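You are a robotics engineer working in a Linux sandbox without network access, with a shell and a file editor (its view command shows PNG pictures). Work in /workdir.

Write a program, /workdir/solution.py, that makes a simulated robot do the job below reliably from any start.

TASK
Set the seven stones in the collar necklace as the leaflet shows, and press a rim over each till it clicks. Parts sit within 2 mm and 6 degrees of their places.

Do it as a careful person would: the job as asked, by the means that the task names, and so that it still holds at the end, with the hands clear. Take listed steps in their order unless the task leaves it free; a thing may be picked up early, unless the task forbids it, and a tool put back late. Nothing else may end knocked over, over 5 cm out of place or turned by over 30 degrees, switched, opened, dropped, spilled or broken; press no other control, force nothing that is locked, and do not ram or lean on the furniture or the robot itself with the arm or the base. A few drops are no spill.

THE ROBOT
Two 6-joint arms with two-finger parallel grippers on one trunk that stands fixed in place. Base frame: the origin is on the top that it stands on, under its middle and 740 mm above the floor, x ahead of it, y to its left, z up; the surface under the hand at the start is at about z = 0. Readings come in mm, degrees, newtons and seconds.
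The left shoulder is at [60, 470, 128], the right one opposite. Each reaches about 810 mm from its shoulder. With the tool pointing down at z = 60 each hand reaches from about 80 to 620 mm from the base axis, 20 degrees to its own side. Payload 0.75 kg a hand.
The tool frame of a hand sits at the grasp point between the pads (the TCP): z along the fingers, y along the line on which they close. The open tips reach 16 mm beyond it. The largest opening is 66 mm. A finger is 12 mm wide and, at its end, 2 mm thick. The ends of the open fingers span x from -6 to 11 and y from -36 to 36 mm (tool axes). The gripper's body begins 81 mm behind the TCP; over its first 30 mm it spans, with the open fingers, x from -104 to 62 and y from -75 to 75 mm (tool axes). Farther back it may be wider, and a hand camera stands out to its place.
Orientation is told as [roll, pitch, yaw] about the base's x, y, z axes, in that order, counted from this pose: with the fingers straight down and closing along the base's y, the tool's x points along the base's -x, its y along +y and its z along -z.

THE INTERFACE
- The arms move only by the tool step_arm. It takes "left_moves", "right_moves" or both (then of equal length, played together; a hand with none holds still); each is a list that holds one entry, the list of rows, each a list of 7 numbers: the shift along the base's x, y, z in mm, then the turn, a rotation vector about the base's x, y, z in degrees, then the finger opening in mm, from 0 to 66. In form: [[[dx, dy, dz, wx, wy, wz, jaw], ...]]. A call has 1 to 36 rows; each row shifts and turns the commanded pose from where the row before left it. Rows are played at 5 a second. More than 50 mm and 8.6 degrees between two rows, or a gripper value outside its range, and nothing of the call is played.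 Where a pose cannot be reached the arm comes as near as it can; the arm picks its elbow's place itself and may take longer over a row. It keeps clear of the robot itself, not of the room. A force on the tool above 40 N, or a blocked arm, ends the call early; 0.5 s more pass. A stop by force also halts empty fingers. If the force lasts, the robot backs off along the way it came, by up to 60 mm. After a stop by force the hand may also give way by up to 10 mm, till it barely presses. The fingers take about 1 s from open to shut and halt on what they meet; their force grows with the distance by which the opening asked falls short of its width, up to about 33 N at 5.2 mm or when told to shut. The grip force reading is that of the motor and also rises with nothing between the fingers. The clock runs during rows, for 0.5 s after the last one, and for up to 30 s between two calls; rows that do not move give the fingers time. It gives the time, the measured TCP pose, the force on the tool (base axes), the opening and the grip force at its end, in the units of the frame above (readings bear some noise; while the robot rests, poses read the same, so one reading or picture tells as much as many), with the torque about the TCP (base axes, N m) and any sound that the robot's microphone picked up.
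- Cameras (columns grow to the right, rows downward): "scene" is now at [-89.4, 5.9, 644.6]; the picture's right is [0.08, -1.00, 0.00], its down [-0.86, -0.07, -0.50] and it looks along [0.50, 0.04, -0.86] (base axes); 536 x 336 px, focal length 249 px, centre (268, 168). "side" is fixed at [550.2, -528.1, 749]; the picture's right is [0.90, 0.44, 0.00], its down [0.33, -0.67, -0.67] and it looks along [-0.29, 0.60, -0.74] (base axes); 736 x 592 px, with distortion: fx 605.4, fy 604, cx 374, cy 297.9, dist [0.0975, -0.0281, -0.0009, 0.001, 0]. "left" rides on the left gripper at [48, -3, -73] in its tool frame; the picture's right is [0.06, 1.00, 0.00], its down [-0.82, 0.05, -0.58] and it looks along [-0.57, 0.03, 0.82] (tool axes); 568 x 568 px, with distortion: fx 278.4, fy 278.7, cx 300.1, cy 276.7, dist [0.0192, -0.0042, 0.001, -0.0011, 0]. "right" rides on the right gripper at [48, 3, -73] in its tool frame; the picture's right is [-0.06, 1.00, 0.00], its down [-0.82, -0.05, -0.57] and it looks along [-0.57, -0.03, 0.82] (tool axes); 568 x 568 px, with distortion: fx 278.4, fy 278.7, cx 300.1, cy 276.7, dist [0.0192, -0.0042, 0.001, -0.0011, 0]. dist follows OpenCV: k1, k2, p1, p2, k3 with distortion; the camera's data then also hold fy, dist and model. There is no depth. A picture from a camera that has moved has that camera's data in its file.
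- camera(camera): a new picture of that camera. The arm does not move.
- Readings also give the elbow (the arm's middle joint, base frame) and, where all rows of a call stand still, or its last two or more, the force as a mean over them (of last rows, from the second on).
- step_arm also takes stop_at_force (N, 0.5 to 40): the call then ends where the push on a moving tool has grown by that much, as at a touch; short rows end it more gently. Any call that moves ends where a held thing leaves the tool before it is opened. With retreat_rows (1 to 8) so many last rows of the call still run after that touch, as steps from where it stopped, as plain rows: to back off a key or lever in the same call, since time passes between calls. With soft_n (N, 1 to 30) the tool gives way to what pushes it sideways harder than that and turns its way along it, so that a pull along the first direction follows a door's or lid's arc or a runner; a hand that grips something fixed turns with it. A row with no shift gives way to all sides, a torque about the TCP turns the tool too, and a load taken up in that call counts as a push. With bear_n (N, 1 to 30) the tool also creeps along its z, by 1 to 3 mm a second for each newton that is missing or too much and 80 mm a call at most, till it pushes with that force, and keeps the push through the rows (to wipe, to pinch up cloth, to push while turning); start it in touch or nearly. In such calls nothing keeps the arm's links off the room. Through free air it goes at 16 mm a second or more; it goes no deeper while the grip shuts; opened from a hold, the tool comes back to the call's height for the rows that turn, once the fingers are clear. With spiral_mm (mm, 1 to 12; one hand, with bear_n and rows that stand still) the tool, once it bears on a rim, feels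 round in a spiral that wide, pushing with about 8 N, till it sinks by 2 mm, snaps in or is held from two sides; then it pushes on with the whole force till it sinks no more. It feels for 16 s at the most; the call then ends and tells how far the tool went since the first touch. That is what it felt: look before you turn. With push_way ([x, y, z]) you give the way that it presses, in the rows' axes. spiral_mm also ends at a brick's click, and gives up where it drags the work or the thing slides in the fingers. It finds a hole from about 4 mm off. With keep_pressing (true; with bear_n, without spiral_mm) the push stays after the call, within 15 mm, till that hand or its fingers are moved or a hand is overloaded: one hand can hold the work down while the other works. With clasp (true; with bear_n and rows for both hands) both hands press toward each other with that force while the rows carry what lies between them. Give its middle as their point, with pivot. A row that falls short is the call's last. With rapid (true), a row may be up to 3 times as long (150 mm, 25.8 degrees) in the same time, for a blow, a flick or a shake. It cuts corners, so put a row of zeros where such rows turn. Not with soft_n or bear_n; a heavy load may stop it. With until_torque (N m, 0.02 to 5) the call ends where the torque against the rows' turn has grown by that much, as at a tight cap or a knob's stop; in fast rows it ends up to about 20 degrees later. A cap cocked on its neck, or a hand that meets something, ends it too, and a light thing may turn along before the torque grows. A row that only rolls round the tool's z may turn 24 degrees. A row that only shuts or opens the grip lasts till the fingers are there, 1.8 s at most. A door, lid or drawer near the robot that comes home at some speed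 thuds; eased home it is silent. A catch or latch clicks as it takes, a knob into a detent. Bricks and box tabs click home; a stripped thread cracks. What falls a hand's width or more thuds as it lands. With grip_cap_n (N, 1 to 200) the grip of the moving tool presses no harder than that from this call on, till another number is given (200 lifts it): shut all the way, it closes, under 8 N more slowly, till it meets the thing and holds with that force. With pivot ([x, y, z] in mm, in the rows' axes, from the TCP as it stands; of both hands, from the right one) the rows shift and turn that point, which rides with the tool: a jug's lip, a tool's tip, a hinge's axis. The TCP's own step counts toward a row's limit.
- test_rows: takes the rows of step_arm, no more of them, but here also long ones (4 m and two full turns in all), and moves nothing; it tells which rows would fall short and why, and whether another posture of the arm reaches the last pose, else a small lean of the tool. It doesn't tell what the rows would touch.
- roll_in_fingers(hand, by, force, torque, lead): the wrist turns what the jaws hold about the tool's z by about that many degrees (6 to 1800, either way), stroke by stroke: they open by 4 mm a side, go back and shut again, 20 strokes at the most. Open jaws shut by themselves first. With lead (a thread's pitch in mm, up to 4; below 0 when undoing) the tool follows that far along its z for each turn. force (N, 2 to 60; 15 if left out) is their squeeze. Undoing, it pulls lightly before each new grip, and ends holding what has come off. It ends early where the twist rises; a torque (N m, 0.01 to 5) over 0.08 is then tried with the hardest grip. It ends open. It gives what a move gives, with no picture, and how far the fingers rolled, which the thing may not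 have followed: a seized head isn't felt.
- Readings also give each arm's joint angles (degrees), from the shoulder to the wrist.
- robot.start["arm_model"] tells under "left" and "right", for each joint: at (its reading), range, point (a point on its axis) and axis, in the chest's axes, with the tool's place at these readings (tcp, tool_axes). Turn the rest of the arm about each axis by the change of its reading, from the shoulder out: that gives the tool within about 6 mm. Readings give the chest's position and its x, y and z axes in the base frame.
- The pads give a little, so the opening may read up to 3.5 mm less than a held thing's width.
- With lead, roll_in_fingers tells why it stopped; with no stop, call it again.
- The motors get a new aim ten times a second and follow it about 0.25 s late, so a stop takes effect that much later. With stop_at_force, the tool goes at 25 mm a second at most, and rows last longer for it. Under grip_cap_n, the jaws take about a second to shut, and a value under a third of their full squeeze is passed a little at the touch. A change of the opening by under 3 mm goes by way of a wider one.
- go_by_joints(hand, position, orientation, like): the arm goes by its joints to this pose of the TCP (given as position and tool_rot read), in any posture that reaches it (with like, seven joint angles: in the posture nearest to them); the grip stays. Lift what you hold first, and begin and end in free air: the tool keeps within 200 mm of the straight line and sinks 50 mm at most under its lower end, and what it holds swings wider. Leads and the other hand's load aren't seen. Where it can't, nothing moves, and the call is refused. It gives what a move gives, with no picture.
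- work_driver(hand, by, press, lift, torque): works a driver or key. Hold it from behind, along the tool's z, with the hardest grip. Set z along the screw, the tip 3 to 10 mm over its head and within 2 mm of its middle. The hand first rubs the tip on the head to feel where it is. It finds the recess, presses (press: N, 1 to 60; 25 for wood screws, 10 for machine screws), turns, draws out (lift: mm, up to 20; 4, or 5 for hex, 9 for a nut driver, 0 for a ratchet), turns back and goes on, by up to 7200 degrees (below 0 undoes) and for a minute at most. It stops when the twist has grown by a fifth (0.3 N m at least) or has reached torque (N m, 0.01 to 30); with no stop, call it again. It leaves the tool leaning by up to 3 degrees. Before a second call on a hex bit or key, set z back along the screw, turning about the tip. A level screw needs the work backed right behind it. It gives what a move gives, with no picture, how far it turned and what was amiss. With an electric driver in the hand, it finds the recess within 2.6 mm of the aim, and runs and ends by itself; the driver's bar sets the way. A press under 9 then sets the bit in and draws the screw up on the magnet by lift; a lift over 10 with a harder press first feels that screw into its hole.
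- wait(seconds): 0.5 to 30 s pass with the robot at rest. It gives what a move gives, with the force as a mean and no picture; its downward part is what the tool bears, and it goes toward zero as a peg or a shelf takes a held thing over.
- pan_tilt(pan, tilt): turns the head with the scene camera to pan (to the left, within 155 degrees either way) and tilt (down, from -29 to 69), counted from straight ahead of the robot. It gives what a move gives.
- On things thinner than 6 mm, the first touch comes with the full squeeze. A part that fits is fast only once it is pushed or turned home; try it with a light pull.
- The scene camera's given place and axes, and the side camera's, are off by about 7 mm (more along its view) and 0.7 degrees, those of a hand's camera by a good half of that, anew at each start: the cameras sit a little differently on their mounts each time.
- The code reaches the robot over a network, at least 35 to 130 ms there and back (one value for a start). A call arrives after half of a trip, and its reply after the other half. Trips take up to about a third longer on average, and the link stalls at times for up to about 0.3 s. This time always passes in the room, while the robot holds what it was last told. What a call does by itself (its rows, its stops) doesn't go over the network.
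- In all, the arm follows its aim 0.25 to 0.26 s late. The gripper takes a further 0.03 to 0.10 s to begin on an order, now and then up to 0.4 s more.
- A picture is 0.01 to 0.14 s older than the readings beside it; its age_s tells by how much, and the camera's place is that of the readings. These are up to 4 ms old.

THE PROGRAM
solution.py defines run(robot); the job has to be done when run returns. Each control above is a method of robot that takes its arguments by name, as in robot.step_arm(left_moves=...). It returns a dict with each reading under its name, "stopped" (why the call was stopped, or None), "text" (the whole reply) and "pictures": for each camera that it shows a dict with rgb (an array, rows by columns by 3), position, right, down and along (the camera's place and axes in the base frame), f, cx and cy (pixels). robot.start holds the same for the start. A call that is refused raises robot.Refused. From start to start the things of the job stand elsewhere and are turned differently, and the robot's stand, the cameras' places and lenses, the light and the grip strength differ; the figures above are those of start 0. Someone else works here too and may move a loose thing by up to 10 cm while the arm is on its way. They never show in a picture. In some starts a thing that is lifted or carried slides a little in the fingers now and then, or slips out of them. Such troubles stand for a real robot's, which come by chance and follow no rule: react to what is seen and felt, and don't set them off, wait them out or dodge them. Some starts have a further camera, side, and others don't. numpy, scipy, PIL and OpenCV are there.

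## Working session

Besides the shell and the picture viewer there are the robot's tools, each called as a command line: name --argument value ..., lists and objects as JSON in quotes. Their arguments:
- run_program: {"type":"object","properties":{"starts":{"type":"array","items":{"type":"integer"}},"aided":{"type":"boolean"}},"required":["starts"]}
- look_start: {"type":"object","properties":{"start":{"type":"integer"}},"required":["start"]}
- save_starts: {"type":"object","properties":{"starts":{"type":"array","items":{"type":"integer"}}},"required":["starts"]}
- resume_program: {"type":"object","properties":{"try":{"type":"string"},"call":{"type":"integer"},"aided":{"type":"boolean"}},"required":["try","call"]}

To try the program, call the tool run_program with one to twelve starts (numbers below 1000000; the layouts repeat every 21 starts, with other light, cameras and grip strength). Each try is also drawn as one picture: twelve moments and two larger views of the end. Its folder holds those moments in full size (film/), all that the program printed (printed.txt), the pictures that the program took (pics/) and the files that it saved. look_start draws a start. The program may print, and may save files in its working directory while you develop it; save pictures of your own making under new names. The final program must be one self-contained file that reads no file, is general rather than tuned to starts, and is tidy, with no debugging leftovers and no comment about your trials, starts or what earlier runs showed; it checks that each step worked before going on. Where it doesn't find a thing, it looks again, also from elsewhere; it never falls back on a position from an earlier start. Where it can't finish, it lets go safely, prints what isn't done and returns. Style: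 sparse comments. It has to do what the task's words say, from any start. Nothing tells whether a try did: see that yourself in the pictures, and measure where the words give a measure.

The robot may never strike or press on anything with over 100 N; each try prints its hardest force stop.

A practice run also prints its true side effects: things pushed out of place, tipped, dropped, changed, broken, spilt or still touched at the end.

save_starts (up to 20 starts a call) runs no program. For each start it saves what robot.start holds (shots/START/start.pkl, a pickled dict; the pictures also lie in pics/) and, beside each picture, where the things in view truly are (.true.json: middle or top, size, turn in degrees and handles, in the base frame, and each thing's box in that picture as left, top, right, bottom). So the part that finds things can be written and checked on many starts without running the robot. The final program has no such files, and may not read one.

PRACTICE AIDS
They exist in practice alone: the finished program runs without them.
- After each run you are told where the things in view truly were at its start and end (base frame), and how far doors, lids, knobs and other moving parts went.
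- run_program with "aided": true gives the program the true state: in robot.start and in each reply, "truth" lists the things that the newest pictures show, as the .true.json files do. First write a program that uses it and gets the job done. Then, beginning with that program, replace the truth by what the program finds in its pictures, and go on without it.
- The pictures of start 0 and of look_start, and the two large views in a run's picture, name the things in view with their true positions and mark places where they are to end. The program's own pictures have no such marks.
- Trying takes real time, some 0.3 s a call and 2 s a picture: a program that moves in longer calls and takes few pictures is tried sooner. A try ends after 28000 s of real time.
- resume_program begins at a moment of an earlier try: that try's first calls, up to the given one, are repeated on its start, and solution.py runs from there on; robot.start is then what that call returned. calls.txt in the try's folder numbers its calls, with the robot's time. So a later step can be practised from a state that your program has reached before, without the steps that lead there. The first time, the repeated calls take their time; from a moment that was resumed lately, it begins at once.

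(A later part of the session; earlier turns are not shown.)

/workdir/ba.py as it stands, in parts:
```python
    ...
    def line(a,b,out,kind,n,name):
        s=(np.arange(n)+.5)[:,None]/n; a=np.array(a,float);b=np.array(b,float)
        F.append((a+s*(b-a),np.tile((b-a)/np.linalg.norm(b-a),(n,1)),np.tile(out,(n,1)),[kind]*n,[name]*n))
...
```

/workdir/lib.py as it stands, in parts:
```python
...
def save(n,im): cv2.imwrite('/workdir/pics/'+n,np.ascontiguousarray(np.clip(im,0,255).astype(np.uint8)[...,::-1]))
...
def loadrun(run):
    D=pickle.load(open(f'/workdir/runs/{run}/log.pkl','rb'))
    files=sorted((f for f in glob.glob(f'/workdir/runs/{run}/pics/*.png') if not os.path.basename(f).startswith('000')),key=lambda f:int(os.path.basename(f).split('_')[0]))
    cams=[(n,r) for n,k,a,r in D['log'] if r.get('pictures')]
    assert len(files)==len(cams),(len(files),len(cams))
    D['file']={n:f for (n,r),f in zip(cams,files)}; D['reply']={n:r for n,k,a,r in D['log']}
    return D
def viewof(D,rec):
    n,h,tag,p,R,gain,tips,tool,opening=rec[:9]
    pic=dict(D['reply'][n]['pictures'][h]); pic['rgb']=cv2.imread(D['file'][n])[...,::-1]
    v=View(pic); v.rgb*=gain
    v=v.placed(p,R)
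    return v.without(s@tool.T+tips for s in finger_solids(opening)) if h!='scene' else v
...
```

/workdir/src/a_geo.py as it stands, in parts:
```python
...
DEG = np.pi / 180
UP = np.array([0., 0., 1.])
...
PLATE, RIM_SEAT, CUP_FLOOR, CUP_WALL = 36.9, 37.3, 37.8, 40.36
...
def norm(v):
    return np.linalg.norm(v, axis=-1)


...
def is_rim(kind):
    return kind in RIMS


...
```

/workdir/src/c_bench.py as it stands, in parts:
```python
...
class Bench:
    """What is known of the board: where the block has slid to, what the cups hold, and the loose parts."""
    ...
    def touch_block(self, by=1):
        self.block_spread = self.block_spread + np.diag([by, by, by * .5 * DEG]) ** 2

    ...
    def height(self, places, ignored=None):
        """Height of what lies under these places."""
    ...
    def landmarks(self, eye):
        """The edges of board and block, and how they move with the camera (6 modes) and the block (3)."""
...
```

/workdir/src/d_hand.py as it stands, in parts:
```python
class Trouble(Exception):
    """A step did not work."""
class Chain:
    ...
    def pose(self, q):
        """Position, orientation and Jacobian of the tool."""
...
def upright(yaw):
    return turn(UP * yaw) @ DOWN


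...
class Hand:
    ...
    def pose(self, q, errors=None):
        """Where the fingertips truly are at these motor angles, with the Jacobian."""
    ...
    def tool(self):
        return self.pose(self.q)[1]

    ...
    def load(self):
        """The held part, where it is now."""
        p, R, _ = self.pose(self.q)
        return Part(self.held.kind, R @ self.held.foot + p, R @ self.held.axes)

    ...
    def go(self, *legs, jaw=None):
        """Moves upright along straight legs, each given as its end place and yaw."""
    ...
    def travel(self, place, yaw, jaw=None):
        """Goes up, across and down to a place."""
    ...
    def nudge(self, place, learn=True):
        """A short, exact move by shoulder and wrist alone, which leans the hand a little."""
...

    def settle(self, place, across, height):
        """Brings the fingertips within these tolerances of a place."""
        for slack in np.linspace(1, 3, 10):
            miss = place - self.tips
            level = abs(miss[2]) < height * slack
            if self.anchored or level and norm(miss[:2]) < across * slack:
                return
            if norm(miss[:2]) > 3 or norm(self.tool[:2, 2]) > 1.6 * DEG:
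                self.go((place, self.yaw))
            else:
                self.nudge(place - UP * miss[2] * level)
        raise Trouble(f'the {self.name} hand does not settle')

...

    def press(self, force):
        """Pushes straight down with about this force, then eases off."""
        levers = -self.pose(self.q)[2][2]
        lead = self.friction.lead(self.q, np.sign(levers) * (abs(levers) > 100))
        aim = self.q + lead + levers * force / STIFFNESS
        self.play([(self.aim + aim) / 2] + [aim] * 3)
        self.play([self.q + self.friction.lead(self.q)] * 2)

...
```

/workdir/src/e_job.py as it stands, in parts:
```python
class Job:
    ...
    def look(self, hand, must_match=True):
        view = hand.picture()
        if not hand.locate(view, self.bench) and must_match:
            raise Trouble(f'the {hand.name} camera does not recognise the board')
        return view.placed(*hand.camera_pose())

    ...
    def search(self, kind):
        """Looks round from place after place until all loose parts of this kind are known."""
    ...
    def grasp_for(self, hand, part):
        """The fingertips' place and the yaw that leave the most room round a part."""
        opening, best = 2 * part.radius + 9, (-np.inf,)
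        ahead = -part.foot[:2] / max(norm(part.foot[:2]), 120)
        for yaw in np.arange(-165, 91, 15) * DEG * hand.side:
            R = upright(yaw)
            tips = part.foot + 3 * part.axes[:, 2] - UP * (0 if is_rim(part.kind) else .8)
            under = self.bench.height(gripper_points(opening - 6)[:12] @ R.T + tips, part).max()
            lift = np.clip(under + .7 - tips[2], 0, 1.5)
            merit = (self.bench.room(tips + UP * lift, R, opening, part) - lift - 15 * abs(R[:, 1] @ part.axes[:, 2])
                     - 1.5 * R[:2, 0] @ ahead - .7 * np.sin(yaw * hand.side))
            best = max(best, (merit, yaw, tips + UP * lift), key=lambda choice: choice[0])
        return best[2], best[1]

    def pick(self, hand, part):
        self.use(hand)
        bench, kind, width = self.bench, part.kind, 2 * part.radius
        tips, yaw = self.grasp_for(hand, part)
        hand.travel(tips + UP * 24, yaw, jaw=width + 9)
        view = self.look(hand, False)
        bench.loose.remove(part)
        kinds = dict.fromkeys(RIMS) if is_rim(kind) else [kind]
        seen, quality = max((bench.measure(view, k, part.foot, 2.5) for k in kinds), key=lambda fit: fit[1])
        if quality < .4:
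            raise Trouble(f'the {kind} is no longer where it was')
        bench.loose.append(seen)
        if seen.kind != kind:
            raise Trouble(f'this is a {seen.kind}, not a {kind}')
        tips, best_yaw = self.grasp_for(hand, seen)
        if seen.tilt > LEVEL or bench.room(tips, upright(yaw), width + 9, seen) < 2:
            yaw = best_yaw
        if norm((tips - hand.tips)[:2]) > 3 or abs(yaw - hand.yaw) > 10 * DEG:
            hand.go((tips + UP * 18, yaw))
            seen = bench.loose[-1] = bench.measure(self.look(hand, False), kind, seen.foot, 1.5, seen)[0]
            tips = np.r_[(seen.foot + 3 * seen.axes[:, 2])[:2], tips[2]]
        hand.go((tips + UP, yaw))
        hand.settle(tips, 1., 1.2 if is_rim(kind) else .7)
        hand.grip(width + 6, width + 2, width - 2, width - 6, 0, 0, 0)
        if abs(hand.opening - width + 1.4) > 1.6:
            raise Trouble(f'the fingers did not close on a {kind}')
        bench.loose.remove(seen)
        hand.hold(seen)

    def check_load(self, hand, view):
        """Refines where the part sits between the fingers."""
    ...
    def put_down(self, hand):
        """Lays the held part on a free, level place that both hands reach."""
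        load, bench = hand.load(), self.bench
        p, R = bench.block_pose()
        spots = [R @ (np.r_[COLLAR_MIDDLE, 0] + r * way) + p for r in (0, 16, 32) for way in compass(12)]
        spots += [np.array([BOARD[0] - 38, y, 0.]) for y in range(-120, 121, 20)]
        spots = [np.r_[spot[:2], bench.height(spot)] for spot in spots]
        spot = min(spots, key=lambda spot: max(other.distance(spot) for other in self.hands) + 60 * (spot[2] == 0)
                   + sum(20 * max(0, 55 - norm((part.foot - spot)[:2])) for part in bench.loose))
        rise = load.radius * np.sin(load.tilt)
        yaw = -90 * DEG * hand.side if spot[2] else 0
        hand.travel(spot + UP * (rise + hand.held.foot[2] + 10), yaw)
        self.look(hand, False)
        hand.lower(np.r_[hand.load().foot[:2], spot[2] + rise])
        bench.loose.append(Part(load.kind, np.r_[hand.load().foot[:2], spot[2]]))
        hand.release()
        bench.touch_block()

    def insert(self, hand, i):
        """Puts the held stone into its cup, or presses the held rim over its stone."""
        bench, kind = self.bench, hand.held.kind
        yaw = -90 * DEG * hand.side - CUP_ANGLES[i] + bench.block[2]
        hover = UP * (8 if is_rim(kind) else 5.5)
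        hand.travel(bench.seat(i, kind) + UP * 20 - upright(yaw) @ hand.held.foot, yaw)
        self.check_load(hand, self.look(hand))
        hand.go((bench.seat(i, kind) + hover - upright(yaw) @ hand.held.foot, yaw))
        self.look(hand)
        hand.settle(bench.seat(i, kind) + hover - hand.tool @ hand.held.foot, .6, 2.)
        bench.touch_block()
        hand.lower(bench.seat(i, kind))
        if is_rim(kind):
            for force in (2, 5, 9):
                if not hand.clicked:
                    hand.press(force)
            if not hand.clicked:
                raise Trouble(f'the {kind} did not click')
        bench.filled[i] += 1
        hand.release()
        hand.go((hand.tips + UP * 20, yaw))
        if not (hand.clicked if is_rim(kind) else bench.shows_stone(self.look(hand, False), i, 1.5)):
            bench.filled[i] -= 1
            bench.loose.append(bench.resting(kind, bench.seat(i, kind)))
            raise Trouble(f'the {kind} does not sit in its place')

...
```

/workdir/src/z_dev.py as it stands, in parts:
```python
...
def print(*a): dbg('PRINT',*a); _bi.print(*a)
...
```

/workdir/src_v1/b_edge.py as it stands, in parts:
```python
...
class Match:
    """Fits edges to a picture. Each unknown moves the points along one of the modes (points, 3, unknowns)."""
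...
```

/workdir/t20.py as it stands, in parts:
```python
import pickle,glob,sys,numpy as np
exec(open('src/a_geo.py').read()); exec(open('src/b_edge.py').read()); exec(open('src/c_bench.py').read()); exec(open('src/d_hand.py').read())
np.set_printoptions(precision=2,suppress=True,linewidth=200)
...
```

```bash
cd /workdir && cat > t40.py <<'E'
import pickle,glob,sys,numpy as np
for d in sorted(glob.glob(sys.argv[1])):
    L=pickle.load(open(d+'/log.pkl','rb'))
    T=[(0,L['start'].get('truth') or [])]+[(n,r['truth']) for n,k,a,r in L['log'] if r.get('truth')]
    seq=[]
    for n,tt in T:
        for t in tt:
            if t['name'].startswith('turq') and (not seq or np.abs(np.subtract(seq[-1][1],t['centre'])).max()>2): seq.append((n,t['centre']))
    print(d[-8:],seq[:3])
E
python t40.py 'runs/013*'; python - <<'E'
import pickle
for s,n in((15,226),(25,76)):
    L=pickle.load(open(f'/workdir/runs/013_start{s}/log.pkl','rb'))
    for m in (n-1,n,n+1):
        _,k,a,r=L['log'][m-1]; h='left' if 'left_moves' in a else 'right'
        print(m,r['t'],r[h+'_position'],r[h+'_opening'],r[h+'_grip_force'],[round(x[-1],1) for x in a[h+'_moves'][0]],r['stopped'])
E
grep -B12 -A14 "PRINT the small rim is no" runs/013_start24/dev.txt | cut -c1-260
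```

```text
_start14 [(0, [415.0, 295.0, 10.0]), (34, [281.0, 8.0, 53.0]), (36, [281.0, 8.0, 44.0])]
_start15 [(0, [427.0, 282.0, 14.0]), (35, [209.0, 76.0, 64.0]), (37, [210.0, 81.0, 51.0])]
_start18 [(0, [163.0, 215.0, 6.0]), (34, [204.0, 30.0, 63.0]), (36, [211.0, 30.0, 49.0])]
_start19 [(0, [210.0, 147.0, 6.0]), (34, [265.0, -17.0, 67.0]), (36, [263.0, -20.0, 47.0])]
_start21 [(0, [186.0, 225.0, 14.0]), (35, [212.0, -17.0, 63.0]), (37, [211.0, -20.0, 51.0])]
_start22 [(0, [438.0, 249.0, 14.0]), (36, [211.0, -19.0, 63.0]), (38, [211.0, -20.0, 49.0])]
_start23 [(0, [244.0, 299.0, 6.0]), (35, [258.0, -17.0, 63.0]), (37, [260.0, -18.0, 48.0])]
_start24 [(0, [410.0, 306.0, 14.0]), (42, [212.0, 81.0, 65.0]), (44, [211.0, 80.0, 51.0])]
_start25 [(0, [488.0, 200.0, 14.0]), (35, [260.0, -25.0, 64.0]), (37, [261.0, -19.0, 46.0])]
_start26 [(0, [155.0, 108.0, 6.0]), (33, [210.0, 29.0, 63.0]), (35, [211.0, 29.0, 50.0])]
_start27 [(0, [398.0, 365.0, 6.0]), (34, [260.0, 32.0, 64.0]), (36, [262.0, 31.0, 50.0])]
_start31 [(0, [338.0, 425.0, 6.0])]
225 483.5 [143.1, -25.1, 22.6] 35.0 0.0 [35.0, 35.0, 35.0, 35.0, 35.0, 35.0] None
226 485.5 [143.5, -26.4, 25.3] 0.0 24.4 [32.0, 28.0, 24.0, 20.0, 0.0, 0.0, 0.0] stopped in row 5 (left hand): the held thing left the tool; the commanded pose is now the measured one
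227 487.7 [143.5, -25.9, 25.1] 7.7 0.1 [0.0, 2.5, 5.5, 8.0, 8.0] None
75 144.7 [332.8, 5.9, 49.8] 33.8 0.0 [34.0, 34.0, 34.0, 34.0, 34.0, 34.0] None
76 146.7 [333.5, 7.7, 58.6] 0.0 25.7 [31.0, 27.0, 23.0, 19.0, 0.0, 0.0, 0.0] stopped in row 7 (right hand): the held thing left the tool; the commanded pose is now the measured one
77 148.9 [333.9, 8.0, 58.7] 8.3 0.0 [0.0, 2.5, 5.5, 8.0, 8.0] None
    333 move r nudge d=2.7 miss [-0.46  0.51  0.21] F [-1.0, 0.4, -2.9] reach 371 
  hold small rim [ -35.16 -229.08   16.2 ] tilt 0 offset [0.53 0.   3.42] op 25.2 truth-model [-0.84 -0.92 -0.2 ] tilt 2
334 t=691 PUT_DOWN right 
    335 move r go d=183.3 miss [0.18 1.16 1.67] F [-1.8, -5.1, -2.3] reach 473 
  336 look r  tips [-142.68  -80.17   13.59] yaw 0 lean [-0.06 -0.13] corr [ 0.96 -0.77 -1.26] 89 0.36 blk [ 0.33 -2.39  0.37] op 25.2
    337 move r nudge d=10.7 miss [0.2  1.83 3.57] F [1.4, 2.1, -0.9] reach 472 contact
    338 move r nudge d=4.0 miss [-0.62  0.31  2.07] F [0.0, 7.0, -0.6] reach 472 contact
  release at [-143.83  -79.89    1.6 ] tips [-143.28  -79.88    5.01]
339 t=704 PICK left small rim [-143.83  -79.89    0.  ] 
    340 move r go d=276.1 miss [-0.07 -0.28  1.25] F [1.7, 3.1, 3.1] reach 306 
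    341 move l go d=401.0 miss [ 0.58 -0.42  0.81] F [-1.7, 7.7, -2.8] reach 484 
  342 look l  tips [-144.89  -79.28   28.55] yaw 0 lean [-0.29  0.02] corr [-0.22  0.38  0.8 ] 132 0.50 blk [ 0.28 -2.06  0.4 ] op 35.1
PRINT the small rim is no longer where it was
342 t=715 RECOVER left 0 
    343 move l go d=71.5 miss [ 0.21 -0.01 -3.  ] F [1.2, -9.0, 1.1] reach 483 
    344 move l go d=43.0 miss [ 0.1  -1.01 -1.23] F [1.7, -12.1, 3.3] reach 483 
  345 look l  tips [-145.76  -79.45  139.11] yaw 0 lean [-0.13  0.2 ] corr [-0.38  0.16  0.61] 440 0.96 blk [ 0.31 -2.01  0.27] op 65.9
  survey {} [('small ', -143, 12, 0, 0), ('small ', -35, -275, 16, 0)]
  truth unknown []
345 t=721 PICK left small rim [-142.71   12.03    0.  ] 
    346 move l go d=144.7 miss [0.75 0.32 0.09] F [0.0, -1.1, -2.8] reach 394 
  347 look l  tips [-142.04   13.03   27.95] yaw -30 lean [0.05 0.02] corr [-0.07  0.24  0.59] 185 0.52 blk [ 0.35 -2.09  0.22] op 35.1
    348 move l go d=24.0 miss [0.2  1.44 1.34] F [0.1, 2.6, -1.3] reach 394 
    349 move l nudge d=2.8 miss [-0.14 -0.61  0.58] F [-0.3, 0.9, -2.9] reach 394 
  hold small rim [-142.6    12.17    0.  ] tilt 0 offset [0.45 0.   3.86] op 25.2 truth-model [-0.4  -0.17  0.  ] tilt 0
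350 t=732 INSERT left 0 [-22.25  76.7   37.3 ]
    352 move l go d=148.1 miss [-0.21  1.4  -0.97] F [-0.2, 0.2, -2.4] reach 382 
```

```bash
cd /workdir && cat > t41.py <<'E'
import re,glob,sys,numpy as np
np.set_printoptions(precision=2,suppress=True,linewidth=200)
V=lambda s:np.array(s.split(),float)
rows=[]
for f in sorted(sum((glob.glob(p) for p in sys.argv[1:]),[])):
    cur=None
    for l in open(f):
        m=re.search(r'PICK (\w+)',l)
        if m: hand=m[1]; cur=None
        m=re.search(r'look (\w) .*corr \[(.*?)\] (\d+) (\S+)',l)
        if m: corr=V(m[2]); hits=int(m[3])
        m=re.search(r'reach (\d+)',l)
        if m: reach=int(m[1])
        m=re.search(r'hold (.*?) \[(.*?)\] tilt (\d+) offset \[(.*?)\] op (\S+)',l)
        if m: cur=(f,hand,m[1],V(m[2]),V(m[4]),float(m[5]),corr,hits,locals().get('reach',0))
        m=re.search(r'fit check_load.* shift \[(.*?)\] share (\S+) truth-model \[(.*?)\] tilt (\d+)',l)
        if m and cur: rows.append(cur+(V(m[3]),int(m[4]))); cur=None
G={}
for r in rows: G.setdefault(('rim' if 'rim' in r[2] else 'stone',round(r[3][2])),[]).append(r)
for k,g in sorted(G.items()):
    off=np.array([r[4][2] for r in g]); e=np.array([r[9][2] for r in g]); t=off-e
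    print(k,len(g),'offset %.2f+-%.2f'%(off.mean(),off.std()),'err med %.2f sd %.2f'%(np.median(e),e.std()),'true',np.percentile(t,[0,10,50,90,100]),'corr z %.2f'%np.mean([r[6][2] for r in g]),'hits',int(np.mean([r[7] for r in g])),'tilt',max(r[10] for r in g))
for r in rows:
    if abs(r[9][2])>1.6 or r[10]>3: print(r[0][5:17],r[1],r[2],r[3],'off',r[4],'op',r[5],'corr',r[6],r[7],'reach',r[8],'err',r[9],r[10])
E
python t41.py 'runs/013*/dev.txt' 'runs/01[012]*/printed.txt'
```

```text
('rim', 0) 15 offset 3.55+-0.56 err med -1.07 sd 0.67 true [2.79 3.05 4.55 5.39 5.99] corr z -0.57 hits 138 tilt 1
('rim', 16) 143 offset 3.44+-0.56 err med -0.03 sd 0.52 true [1.75 2.64 3.44 4.33 6.51] corr z -0.02 hits 323 tilt 4
('rim', 32) 43 offset 3.18+-0.73 err med -0.36 sd 0.87 true [1.77 2.44 3.38 4.81 6.12] corr z -0.02 hits 184 tilt 2
('stone', 0) 15 offset 2.39+-0.45 err med -0.38 sd 0.47 true [0.88 1.97 2.67 3.78 3.99] corr z -0.27 hits 294 tilt 1
('stone', 8) 13 offset 2.60+-0.36 err med -0.13 sd 0.34 true [1.82 2.04 2.67 3.15 3.42] corr z -0.01 hits 363 tilt 1
('stone', 16) 129 offset 2.49+-0.46 err med -0.17 sd 0.43 true [1.07 2.03 2.63 3.42 4.18] corr z -0.06 hits 317 tilt 4
('stone', 32) 49 offset 2.59+-0.72 err med -0.54 sd 0.51 true [0.96 1.9  3.15 3.87 5.35] corr z -0.10 hits 203 tilt 1
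011_start8/p left small rim [ -4.41 -29.73  32.5 ] off [ 0.53 -0.22  2.52] op 24.9 corr [ 0.16 -0.24 -0.03] 149 reach 0 err [-1.11  0.14 -3.6 ] 1
012_start13/ left moonstone [-34.98 229.14  16.2 ] off [-0.4   0.63  2.45] op 18.4 corr [ 0.07  0.3  -0.18] 343 reach 0 err [ 0.13 -0.12  0.13] 4
012_start14/ right medium rim [  55.14 -268.12   16.2 ] off [0.03 0.95 3.81] op 29.9 corr [ 0.42 -0.71 -0.02] 354 reach 0 err [0.14 0.05 0.36] 4
012_start2/p left medium rim [-5.99 27.3  32.5 ] off [-0.49 -0.33  2.4 ] op 29.8 corr [-0.12  0.11 -0.1 ] 203 reach 0 err [ 0.03 -0.43 -3.38] 2
012_start2/p right small rim [-5.07 28.97 32.5 ] off [1.43 0.23 4.24] op 24.9 corr [-0.27  0.33 -0.39] 180 reach 0 err [-0.78  0.34  1.99] 0
012_start4/p right small rim [ -35.08 -136.96   16.2 ] off [0.08 0.54 3.  ] op 24.8 corr [-0.16  0.1  -0.01] 305 reach 0 err [ 0.5   0.27 -3.51] 1
012_start7/p right moonstone [-13.61  14.47  32.5 ] off [0.15 0.9  1.86] op 18.6 corr [-0.08  0.26 -0.34] 194 reach 0 err [ 0.82 -0.7  -1.85] 0
013_start15/ left large rim [-141.33  -99.84    0.  ] off [-0.53  0.    4.26] op 34.4 corr [ 0.48  0.04 -0.48] 118 reach 487 err [-0.   -0.51 -1.73] 1
```

```bash
cd /workdir && cat > t42.py <<'E'
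from lib import *
import sys
D=loadrun(sys.argv[1]); n=int(sys.argv[2])
rec=[r for r in D['views'] if r[0]==n][0]
v=viewof(D,rec); b=Bench(); b.block=rec[10]; b.filled=rec[11]
edges,modes=b.landmarks(v.p)
m=Match(v,edges,block_diag(np.diag(np.repeat([.3,.1*DEG],3))**2,np.diag([.3,.3,.1*DEG])**2),modes)
s=2; im=cv2.resize(255*(np.clip(v.rgb,0,255)/255)**.8,None,fx=s,fy=s,interpolation=cv2.INTER_CUBIC); im=np.ascontiguousarray(np.clip(im,0,255).astype(np.uint8))
for u,w in zip(m.uv,m.weights): cv2.circle(im,tuple(np.int32((u+.5)*s*8-4)),12,(0,255,255) if w>.4 else (255,0,255),-1,cv2.LINE_AA,3)
save('v.png',im[::-1,::-1][:int(sys.argv[3]) if len(sys.argv)>3 else None]); print(m.hits,m.share,m.shift)
E
python t42.py 013_start15 223
```

```text
94 0.3836734693877551 [-0.06 -0.03  0.05  0.   -0.    0.   -0.02 -0.03  0.  ]
```

View /workdir/pics/v.png

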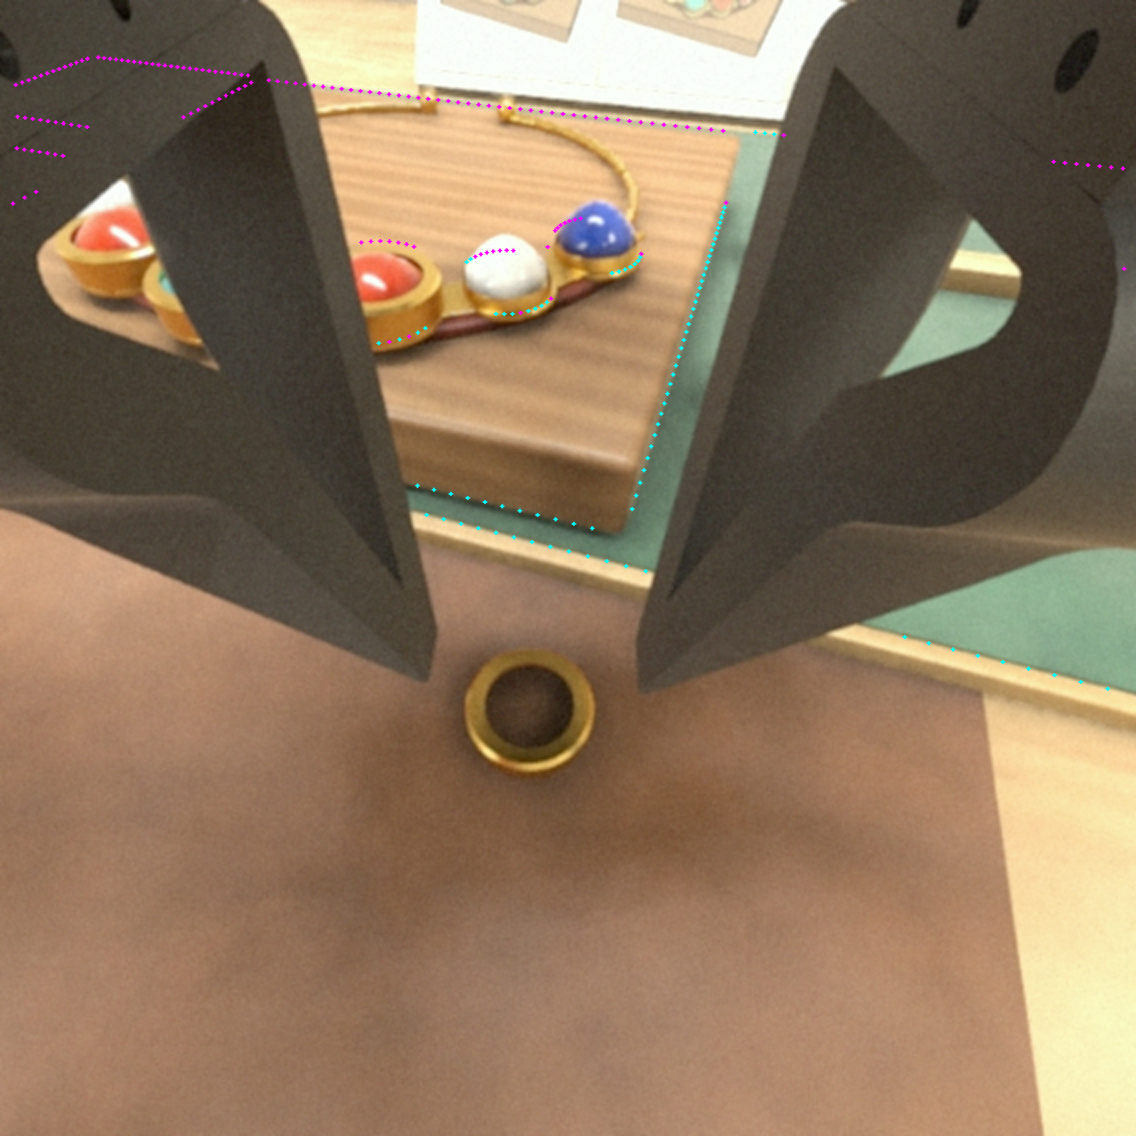

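```bash
cd /workdir && cat > t43.py <<'E'
from lib import *
import sys,plot
V=lambda s:np.array(s.split(),float)
rows=[]
for f in sorted(sum((glob.glob(p) for p in sys.argv[1:]),[])):
    L=pickle.load(open(f.replace('dev.txt','log.pkl'),'rb'))
    B=next((t['centre'] for T in [L['start'].get('truth') or []]+[l[3].get('truth') or [] for l in L['log']] for t in T if 'block' in t['name']),[300,0])
    cur=None
    for l in open(f):
        m=re.search(r'hold (.*?) \[',l)
        if m: kind=m[1]
        m=re.search(r'INSERT (\w+) (\d) \[(.*?)\]',l)
        if m:
            seat=V(m[3]); rad=seat[:2]+B[:2]-np.array([60,470 if m[1]=='left' else -470]); 
            cur=dict(f=f[5:17],kind=kind,reach=norm(rad),rad=rad/norm(rad),c=[],pre=0,press=0,snap=0,tilt=0); rows.append(cur)
        elif re.search('PICK|PUT_DOWN|RECOVER',l): cur=None
        if not cur: continue
        m=re.search(r'move \w (\w+) d=(\S+) miss \[(.*?)\].*?(contact)?$',l.strip())
        if m and m[4]: cur['c'].append(V(m[3]))
        elif m and not cur['c']: cur['pre']+=1
        cur['press']+='PRESS' in l
        m=re.search(r'fit shows_stone insert.*tilt (\d+)',l)
        if m: cur['tilt']=int(m[1])
for rim in(0,1):
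    g=[r for r in rows if ('rim' in r['kind'])==rim and r['c']]
    print('rim' if rim else 'stone',len(g),'contact nudges',np.bincount([len(r['c']) for r in g]),'moves before',np.bincount([r['pre'] for r in g]),'presses',np.bincount([r['press'] for r in g]),'tilts',[r['tilt'] for r in g if r['tilt']>2])
    a=np.array([(r['c'][0][:2]@r['rad'],r['c'][0][0]*r['rad'][1]-r['c'][0][1]*r['rad'][0],r['c'][0][2],r['reach']) for r in g])
    for lo,hi in((0,450),(450,500),(500,600)):
        b=a[(a[:,3]>lo)&(a[:,3]<=hi)]; print('  reach',lo,hi,len(b),'radial,tang,z mean',b.mean(0)[:3],'sd',b.std(0)[:3])
    for r in g:
        if len(r['c'])>2: print('   ',r['f'],r['kind'],int(r['reach']),[np.round([c[:2]@r['rad'],c[0]*r['rad'][1]-c[1]*r['rad'][0],c[2]],1).tolist() for c in r['c']],'press',r['press'],'tilt',r['tilt'])
E
python t43.py 'runs/013*/dev.txt'
```

```text
stone 78 contact nudges [ 0 35 26  6 11] moves before [ 0  0 23 29 19  7] presses [78] tilts [12, 10]
  reach 0 450 30 radial,tang,z mean [ 0.65 -0.1   2.06] sd [0.47 0.27 0.96]
  reach 450 500 32 radial,tang,z mean [ 0.58 -0.    2.23] sd [0.55 0.27 0.77]
  reach 500 600 16 radial,tang,z mean [ 0.44 -0.15  2.08] sd [0.52 0.24 0.97]
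    013_start14/ lapis 458 [[1.8, -0.2, 3.5], [0.1, 0.0, 2.7], [0.8, -0.1, 2.6], [-0.2, 0.2, 1.5]] press 0 tilt 0
    013_start15/ moonstone 485 [[0.8, -0.1, 2.9], [-0.2, 0.0, 2.3], [0.1, -0.2, 2.3], [0.5, -0.3, 2.3]] press 0 tilt 0
    013_start15/ lapis 510 [[0.6, -0.6, 2.9], [1.1, 0.2, 2.3], [0.6, 0.2, 2.0]] press 0 tilt 0
    013_start18/ moonstone 532 [[-0.4, 0.1, 3.3], [0.6, -0.3, 2.8], [0.4, 0.1, 2.4], [0.5, -0.6, 1.4]] press 0 tilt 0
    013_start18/ lapis 413 [[1.5, -0.1, 2.4], [0.9, 0.0, 2.1], [0.5, 0.2, 2.1], [0.1, -0.0, 0.6]] press 0 tilt 0
    013_start19/ turquoise 529 [[1.2, -0.5, 3.7], [1.2, -0.3, 3.5], [1.2, -0.1, 3.3], [0.1, 0.5, 1.0]] press 0 tilt 0
    013_start19/ carnelian 462 [[0.6, 0.5, 2.7], [-0.1, 0.2, 2.6], [0.4, 0.1, 1.8]] press 0 tilt 0
    013_start19/ moonstone 449 [[1.0, 0.1, 3.2], [0.3, -0.5, 2.4], [-0.1, -0.3, 2.0]] press 0 tilt 0
    013_start21/ moonstone 462 [[1.4, 0.0, 3.2], [1.4, -0.0, 3.2], [0.9, -0.2, 2.6], [-0.3, -0.1, 2.5]] press 0 tilt 0
    013_start22/ lapis 458 [[0.5, -0.1, 2.2], [0.5, 0.1, 2.2], [0.5, 0.1, 2.2], [0.6, 0.0, 2.2]] press 0 tilt 0
    013_start23/ moonstone 484 [[1.0, -0.0, 2.4], [0.7, 0.2, 2.2], [0.5, -0.1, 1.9]] press 0 tilt 0
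    013_start23/ lapis 448 [[0.9, 0.0, 3.0], [0.7, -0.0, 2.9], [0.6, 0.0, 3.0], [0.9, 0.0, 2.9]] press 0 tilt 0
    013_start24/ lapis 371 [[1.5, -0.5, 3.0], [1.6, -0.4, 3.0], [1.8, -0.4, 2.9], [1.9, 0.2, 2.9]] press 0 tilt 12
    013_start24/ lapis 371 [[1.3, -0.3, 3.0], [1.4, -0.2, 3.0], [1.5, -0.2, 3.0], [1.6, -0.2, 3.0]] press 0 tilt 10
    013_start25/ moonstone 449 [[0.7, -0.1, 2.9], [0.7, -0.1, 2.8], [0.4, 0.5, 1.4]] press 0 tilt 0
    013_start27/ moonstone 440 [[0.1, 0.2, 2.4], [-0.1, 0.2, 2.4], [1.0, -0.1, 2.5], [0.5, 0.1, 2.6]] press 0 tilt 0
    013_start27/ lapis 491 [[0.6, -0.3, 2.1], [0.2, -0.4, 2.4], [0.5, -0.1, 1.9]] press 0 tilt 0
rim 78 contact nudges [ 0 61 11  4  2] moves before [ 0  0 16 40 13  7  1  0  1] presses [13 46 15  4] tilts []
  reach 0 450 30 radial,tang,z mean [ 0.54 -0.18  2.44] sd [0.59 0.35 1.04]
  reach 450 500 26 radial,tang,z mean [ 0.57 -0.1   2.5 ] sd [0.59 0.28 0.8 ]
  reach 500 600 22 radial,tang,z mean [ 0.37 -0.05  2.52] sd [0.42 0.17 0.85]
    013_start24/ large rim 418 [[0.8, 0.4, 3.0], [0.6, 0.6, 2.9], [0.6, 0.6, 2.8], [0.7, 0.6, 2.7]] press 1 tilt 0
    013_start24/ small rim 373 [[1.9, -0.2, 3.5], [1.9, -0.1, 3.2], [1.8, -0.2, 3.2], [1.8, -0.3, 3.1]] press 3 tilt 0
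    013_start24/ small rim 373 [[0.8, -0.1, 4.1], [0.8, -0.3, 3.3], [-0.3, -0.4, 0.4]] press 0 tilt 0
    013_start25/ medium rim 463 [[1.7, 0.1, 3.6], [1.0, 0.1, 3.5], [0.1, 0.2, 1.3]] press 1 tilt 0
    013_start26/ medium rim 559 [[0.8, 0.0, 2.4], [2.9, 0.0, 7.0], [0.4, -0.4, 3.9]] press 2 tilt 0
    013_start27/ small rim 491 [[2.4, -0.1, 3.8], [1.6, 0.0, 3.6], [0.3, 0.0, 1.8]] press 1 tilt 0
```

```bash
cd /workdir && python - <<'E'
p='src/d_hand.py'; s=open(p).read()
i=s.index("    def settle(self"); j=s.index("    def press(self")
s=s[:i]+'''    def settle(self, place, across, height, along=UP):
        """Brings the fingertips within these tolerances of a line through a place, and of its height."""
        for slack in np.linspace(1, 3, 10):
            miss = place - self.tips
            aside, level = miss - along * miss[2], abs(miss[2]) < height * slack
            if self.anchored or level and norm(aside) < across * slack:
                return
            if norm(aside) > 3 or norm(self.tool[:2, 2]) > 1.6 * DEG:
                self.go((place, self.yaw))
            else:
                self.nudge(self.tips + aside if level else place)
        raise Trouble(f'the {self.name} hand does not settle')

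    def glide(self):
        """The fingertips' way for each mm of height when the shoulder moves alone."""
        way = self.pose(self.q)[2][:3, 1]
        return way / way[2]

    def lower(self, height):
        """Sets the held part down at this height by the shoulder alone, which keeps to its line."""
        for _ in range(3):
            self.nudge(self.tips + self.glide() * (height - .8 - self.load().foot[2]), learn=False)
            if self.load().foot[2] < height + (4 if is_rim(self.held.kind) else 1.5):
                return

'''+s[j:]
open(p,'w').write(s)
p='src/e_job.py'; s=open(p).read()
s=s.replace("tips = part.foot + 3 * part.axes[:, 2] - UP * (0 if is_rim(part.kind) else .8)","tips = part.foot + 3 * part.axes[:, 2] - 1.1 * UP")
s=s.replace("hand.lower(np.r_[hand.load().foot[:2], spot[2] + rise])","hand.lower(spot[2] + rise)")
i=s.index("        hover = UP * (8"); j=s.index("        if is_rim(kind):\n            for force")
s=s[:i]+'''
        def hover():
            mouth = np.r_[bench.seat(i, kind)[:2], CUP_WALL]
            return mouth + hand.glide() * (5 if is_rim(kind) else 3) - hand.tool @ hand.held.foot

        hand.travel(bench.seat(i, kind) + UP * 20 - upright(yaw) @ hand.held.foot, yaw)
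        self.check_load(hand, self.look(hand))
        hand.go((hover(), yaw))
        self.look(hand)
        hand.settle(hover(), .5, 2., hand.glide())
        bench.touch_block()
        hand.lower(bench.seat(i, kind)[2])
'''+s[j:]
s=s.replace("hand.settle(tips, 1., 1.2 if is_rim(kind) else .7)","hand.settle(tips, 1., 1.1 if is_rim(kind) else .7)")
open(p,'w').write(s)
p='src/z_dev.py'; s=open(p).read()
s=s.replace("DROP=0\n","DROP=1/180\n")
open(p,'w').write(s)
E
./mk.sh; sed -n '/def insert/,/def step/p' src/e_job.py
```

```text
    def insert(self, hand, i):
        """Puts the held stone into its cup, or presses the held rim over its stone."""
        bench, kind = self.bench, hand.held.kind
        yaw = -90 * DEG * hand.side - CUP_ANGLES[i] + bench.block[2]

        def hover():
            mouth = np.r_[bench.seat(i, kind)[:2], CUP_WALL]
            return mouth + hand.glide() * (5 if is_rim(kind) else 3) - hand.tool @ hand.held.foot

        hand.travel(bench.seat(i, kind) + UP * 20 - upright(yaw) @ hand.held.foot, yaw)
        self.check_load(hand, self.look(hand))
        hand.go((hover(), yaw))
        self.look(hand)
        hand.settle(hover(), .5, 2., hand.glide())
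        bench.touch_block()
        hand.lower(bench.seat(i, kind)[2])
        if is_rim(kind):
            for force in (2, 5, 9):
                if not hand.clicked:
                    hand.press(force)
            if not hand.clicked:
                raise Trouble(f'the {kind} did not click')
        bench.filled[i] += 1
        hand.release()
        hand.go((hand.tips + UP * 20, yaw))
        if not (hand.clicked if is_rim(kind) else bench.shows_stone(self.look(hand, False), i, 1.5)):
            bench.filled[i] -= 1
            bench.loose.append(bench.resting(kind, bench.seat(i, kind)))
            raise Trouble(f'the {kind} does not sit in its place')

    def step(self, i, kind):
```

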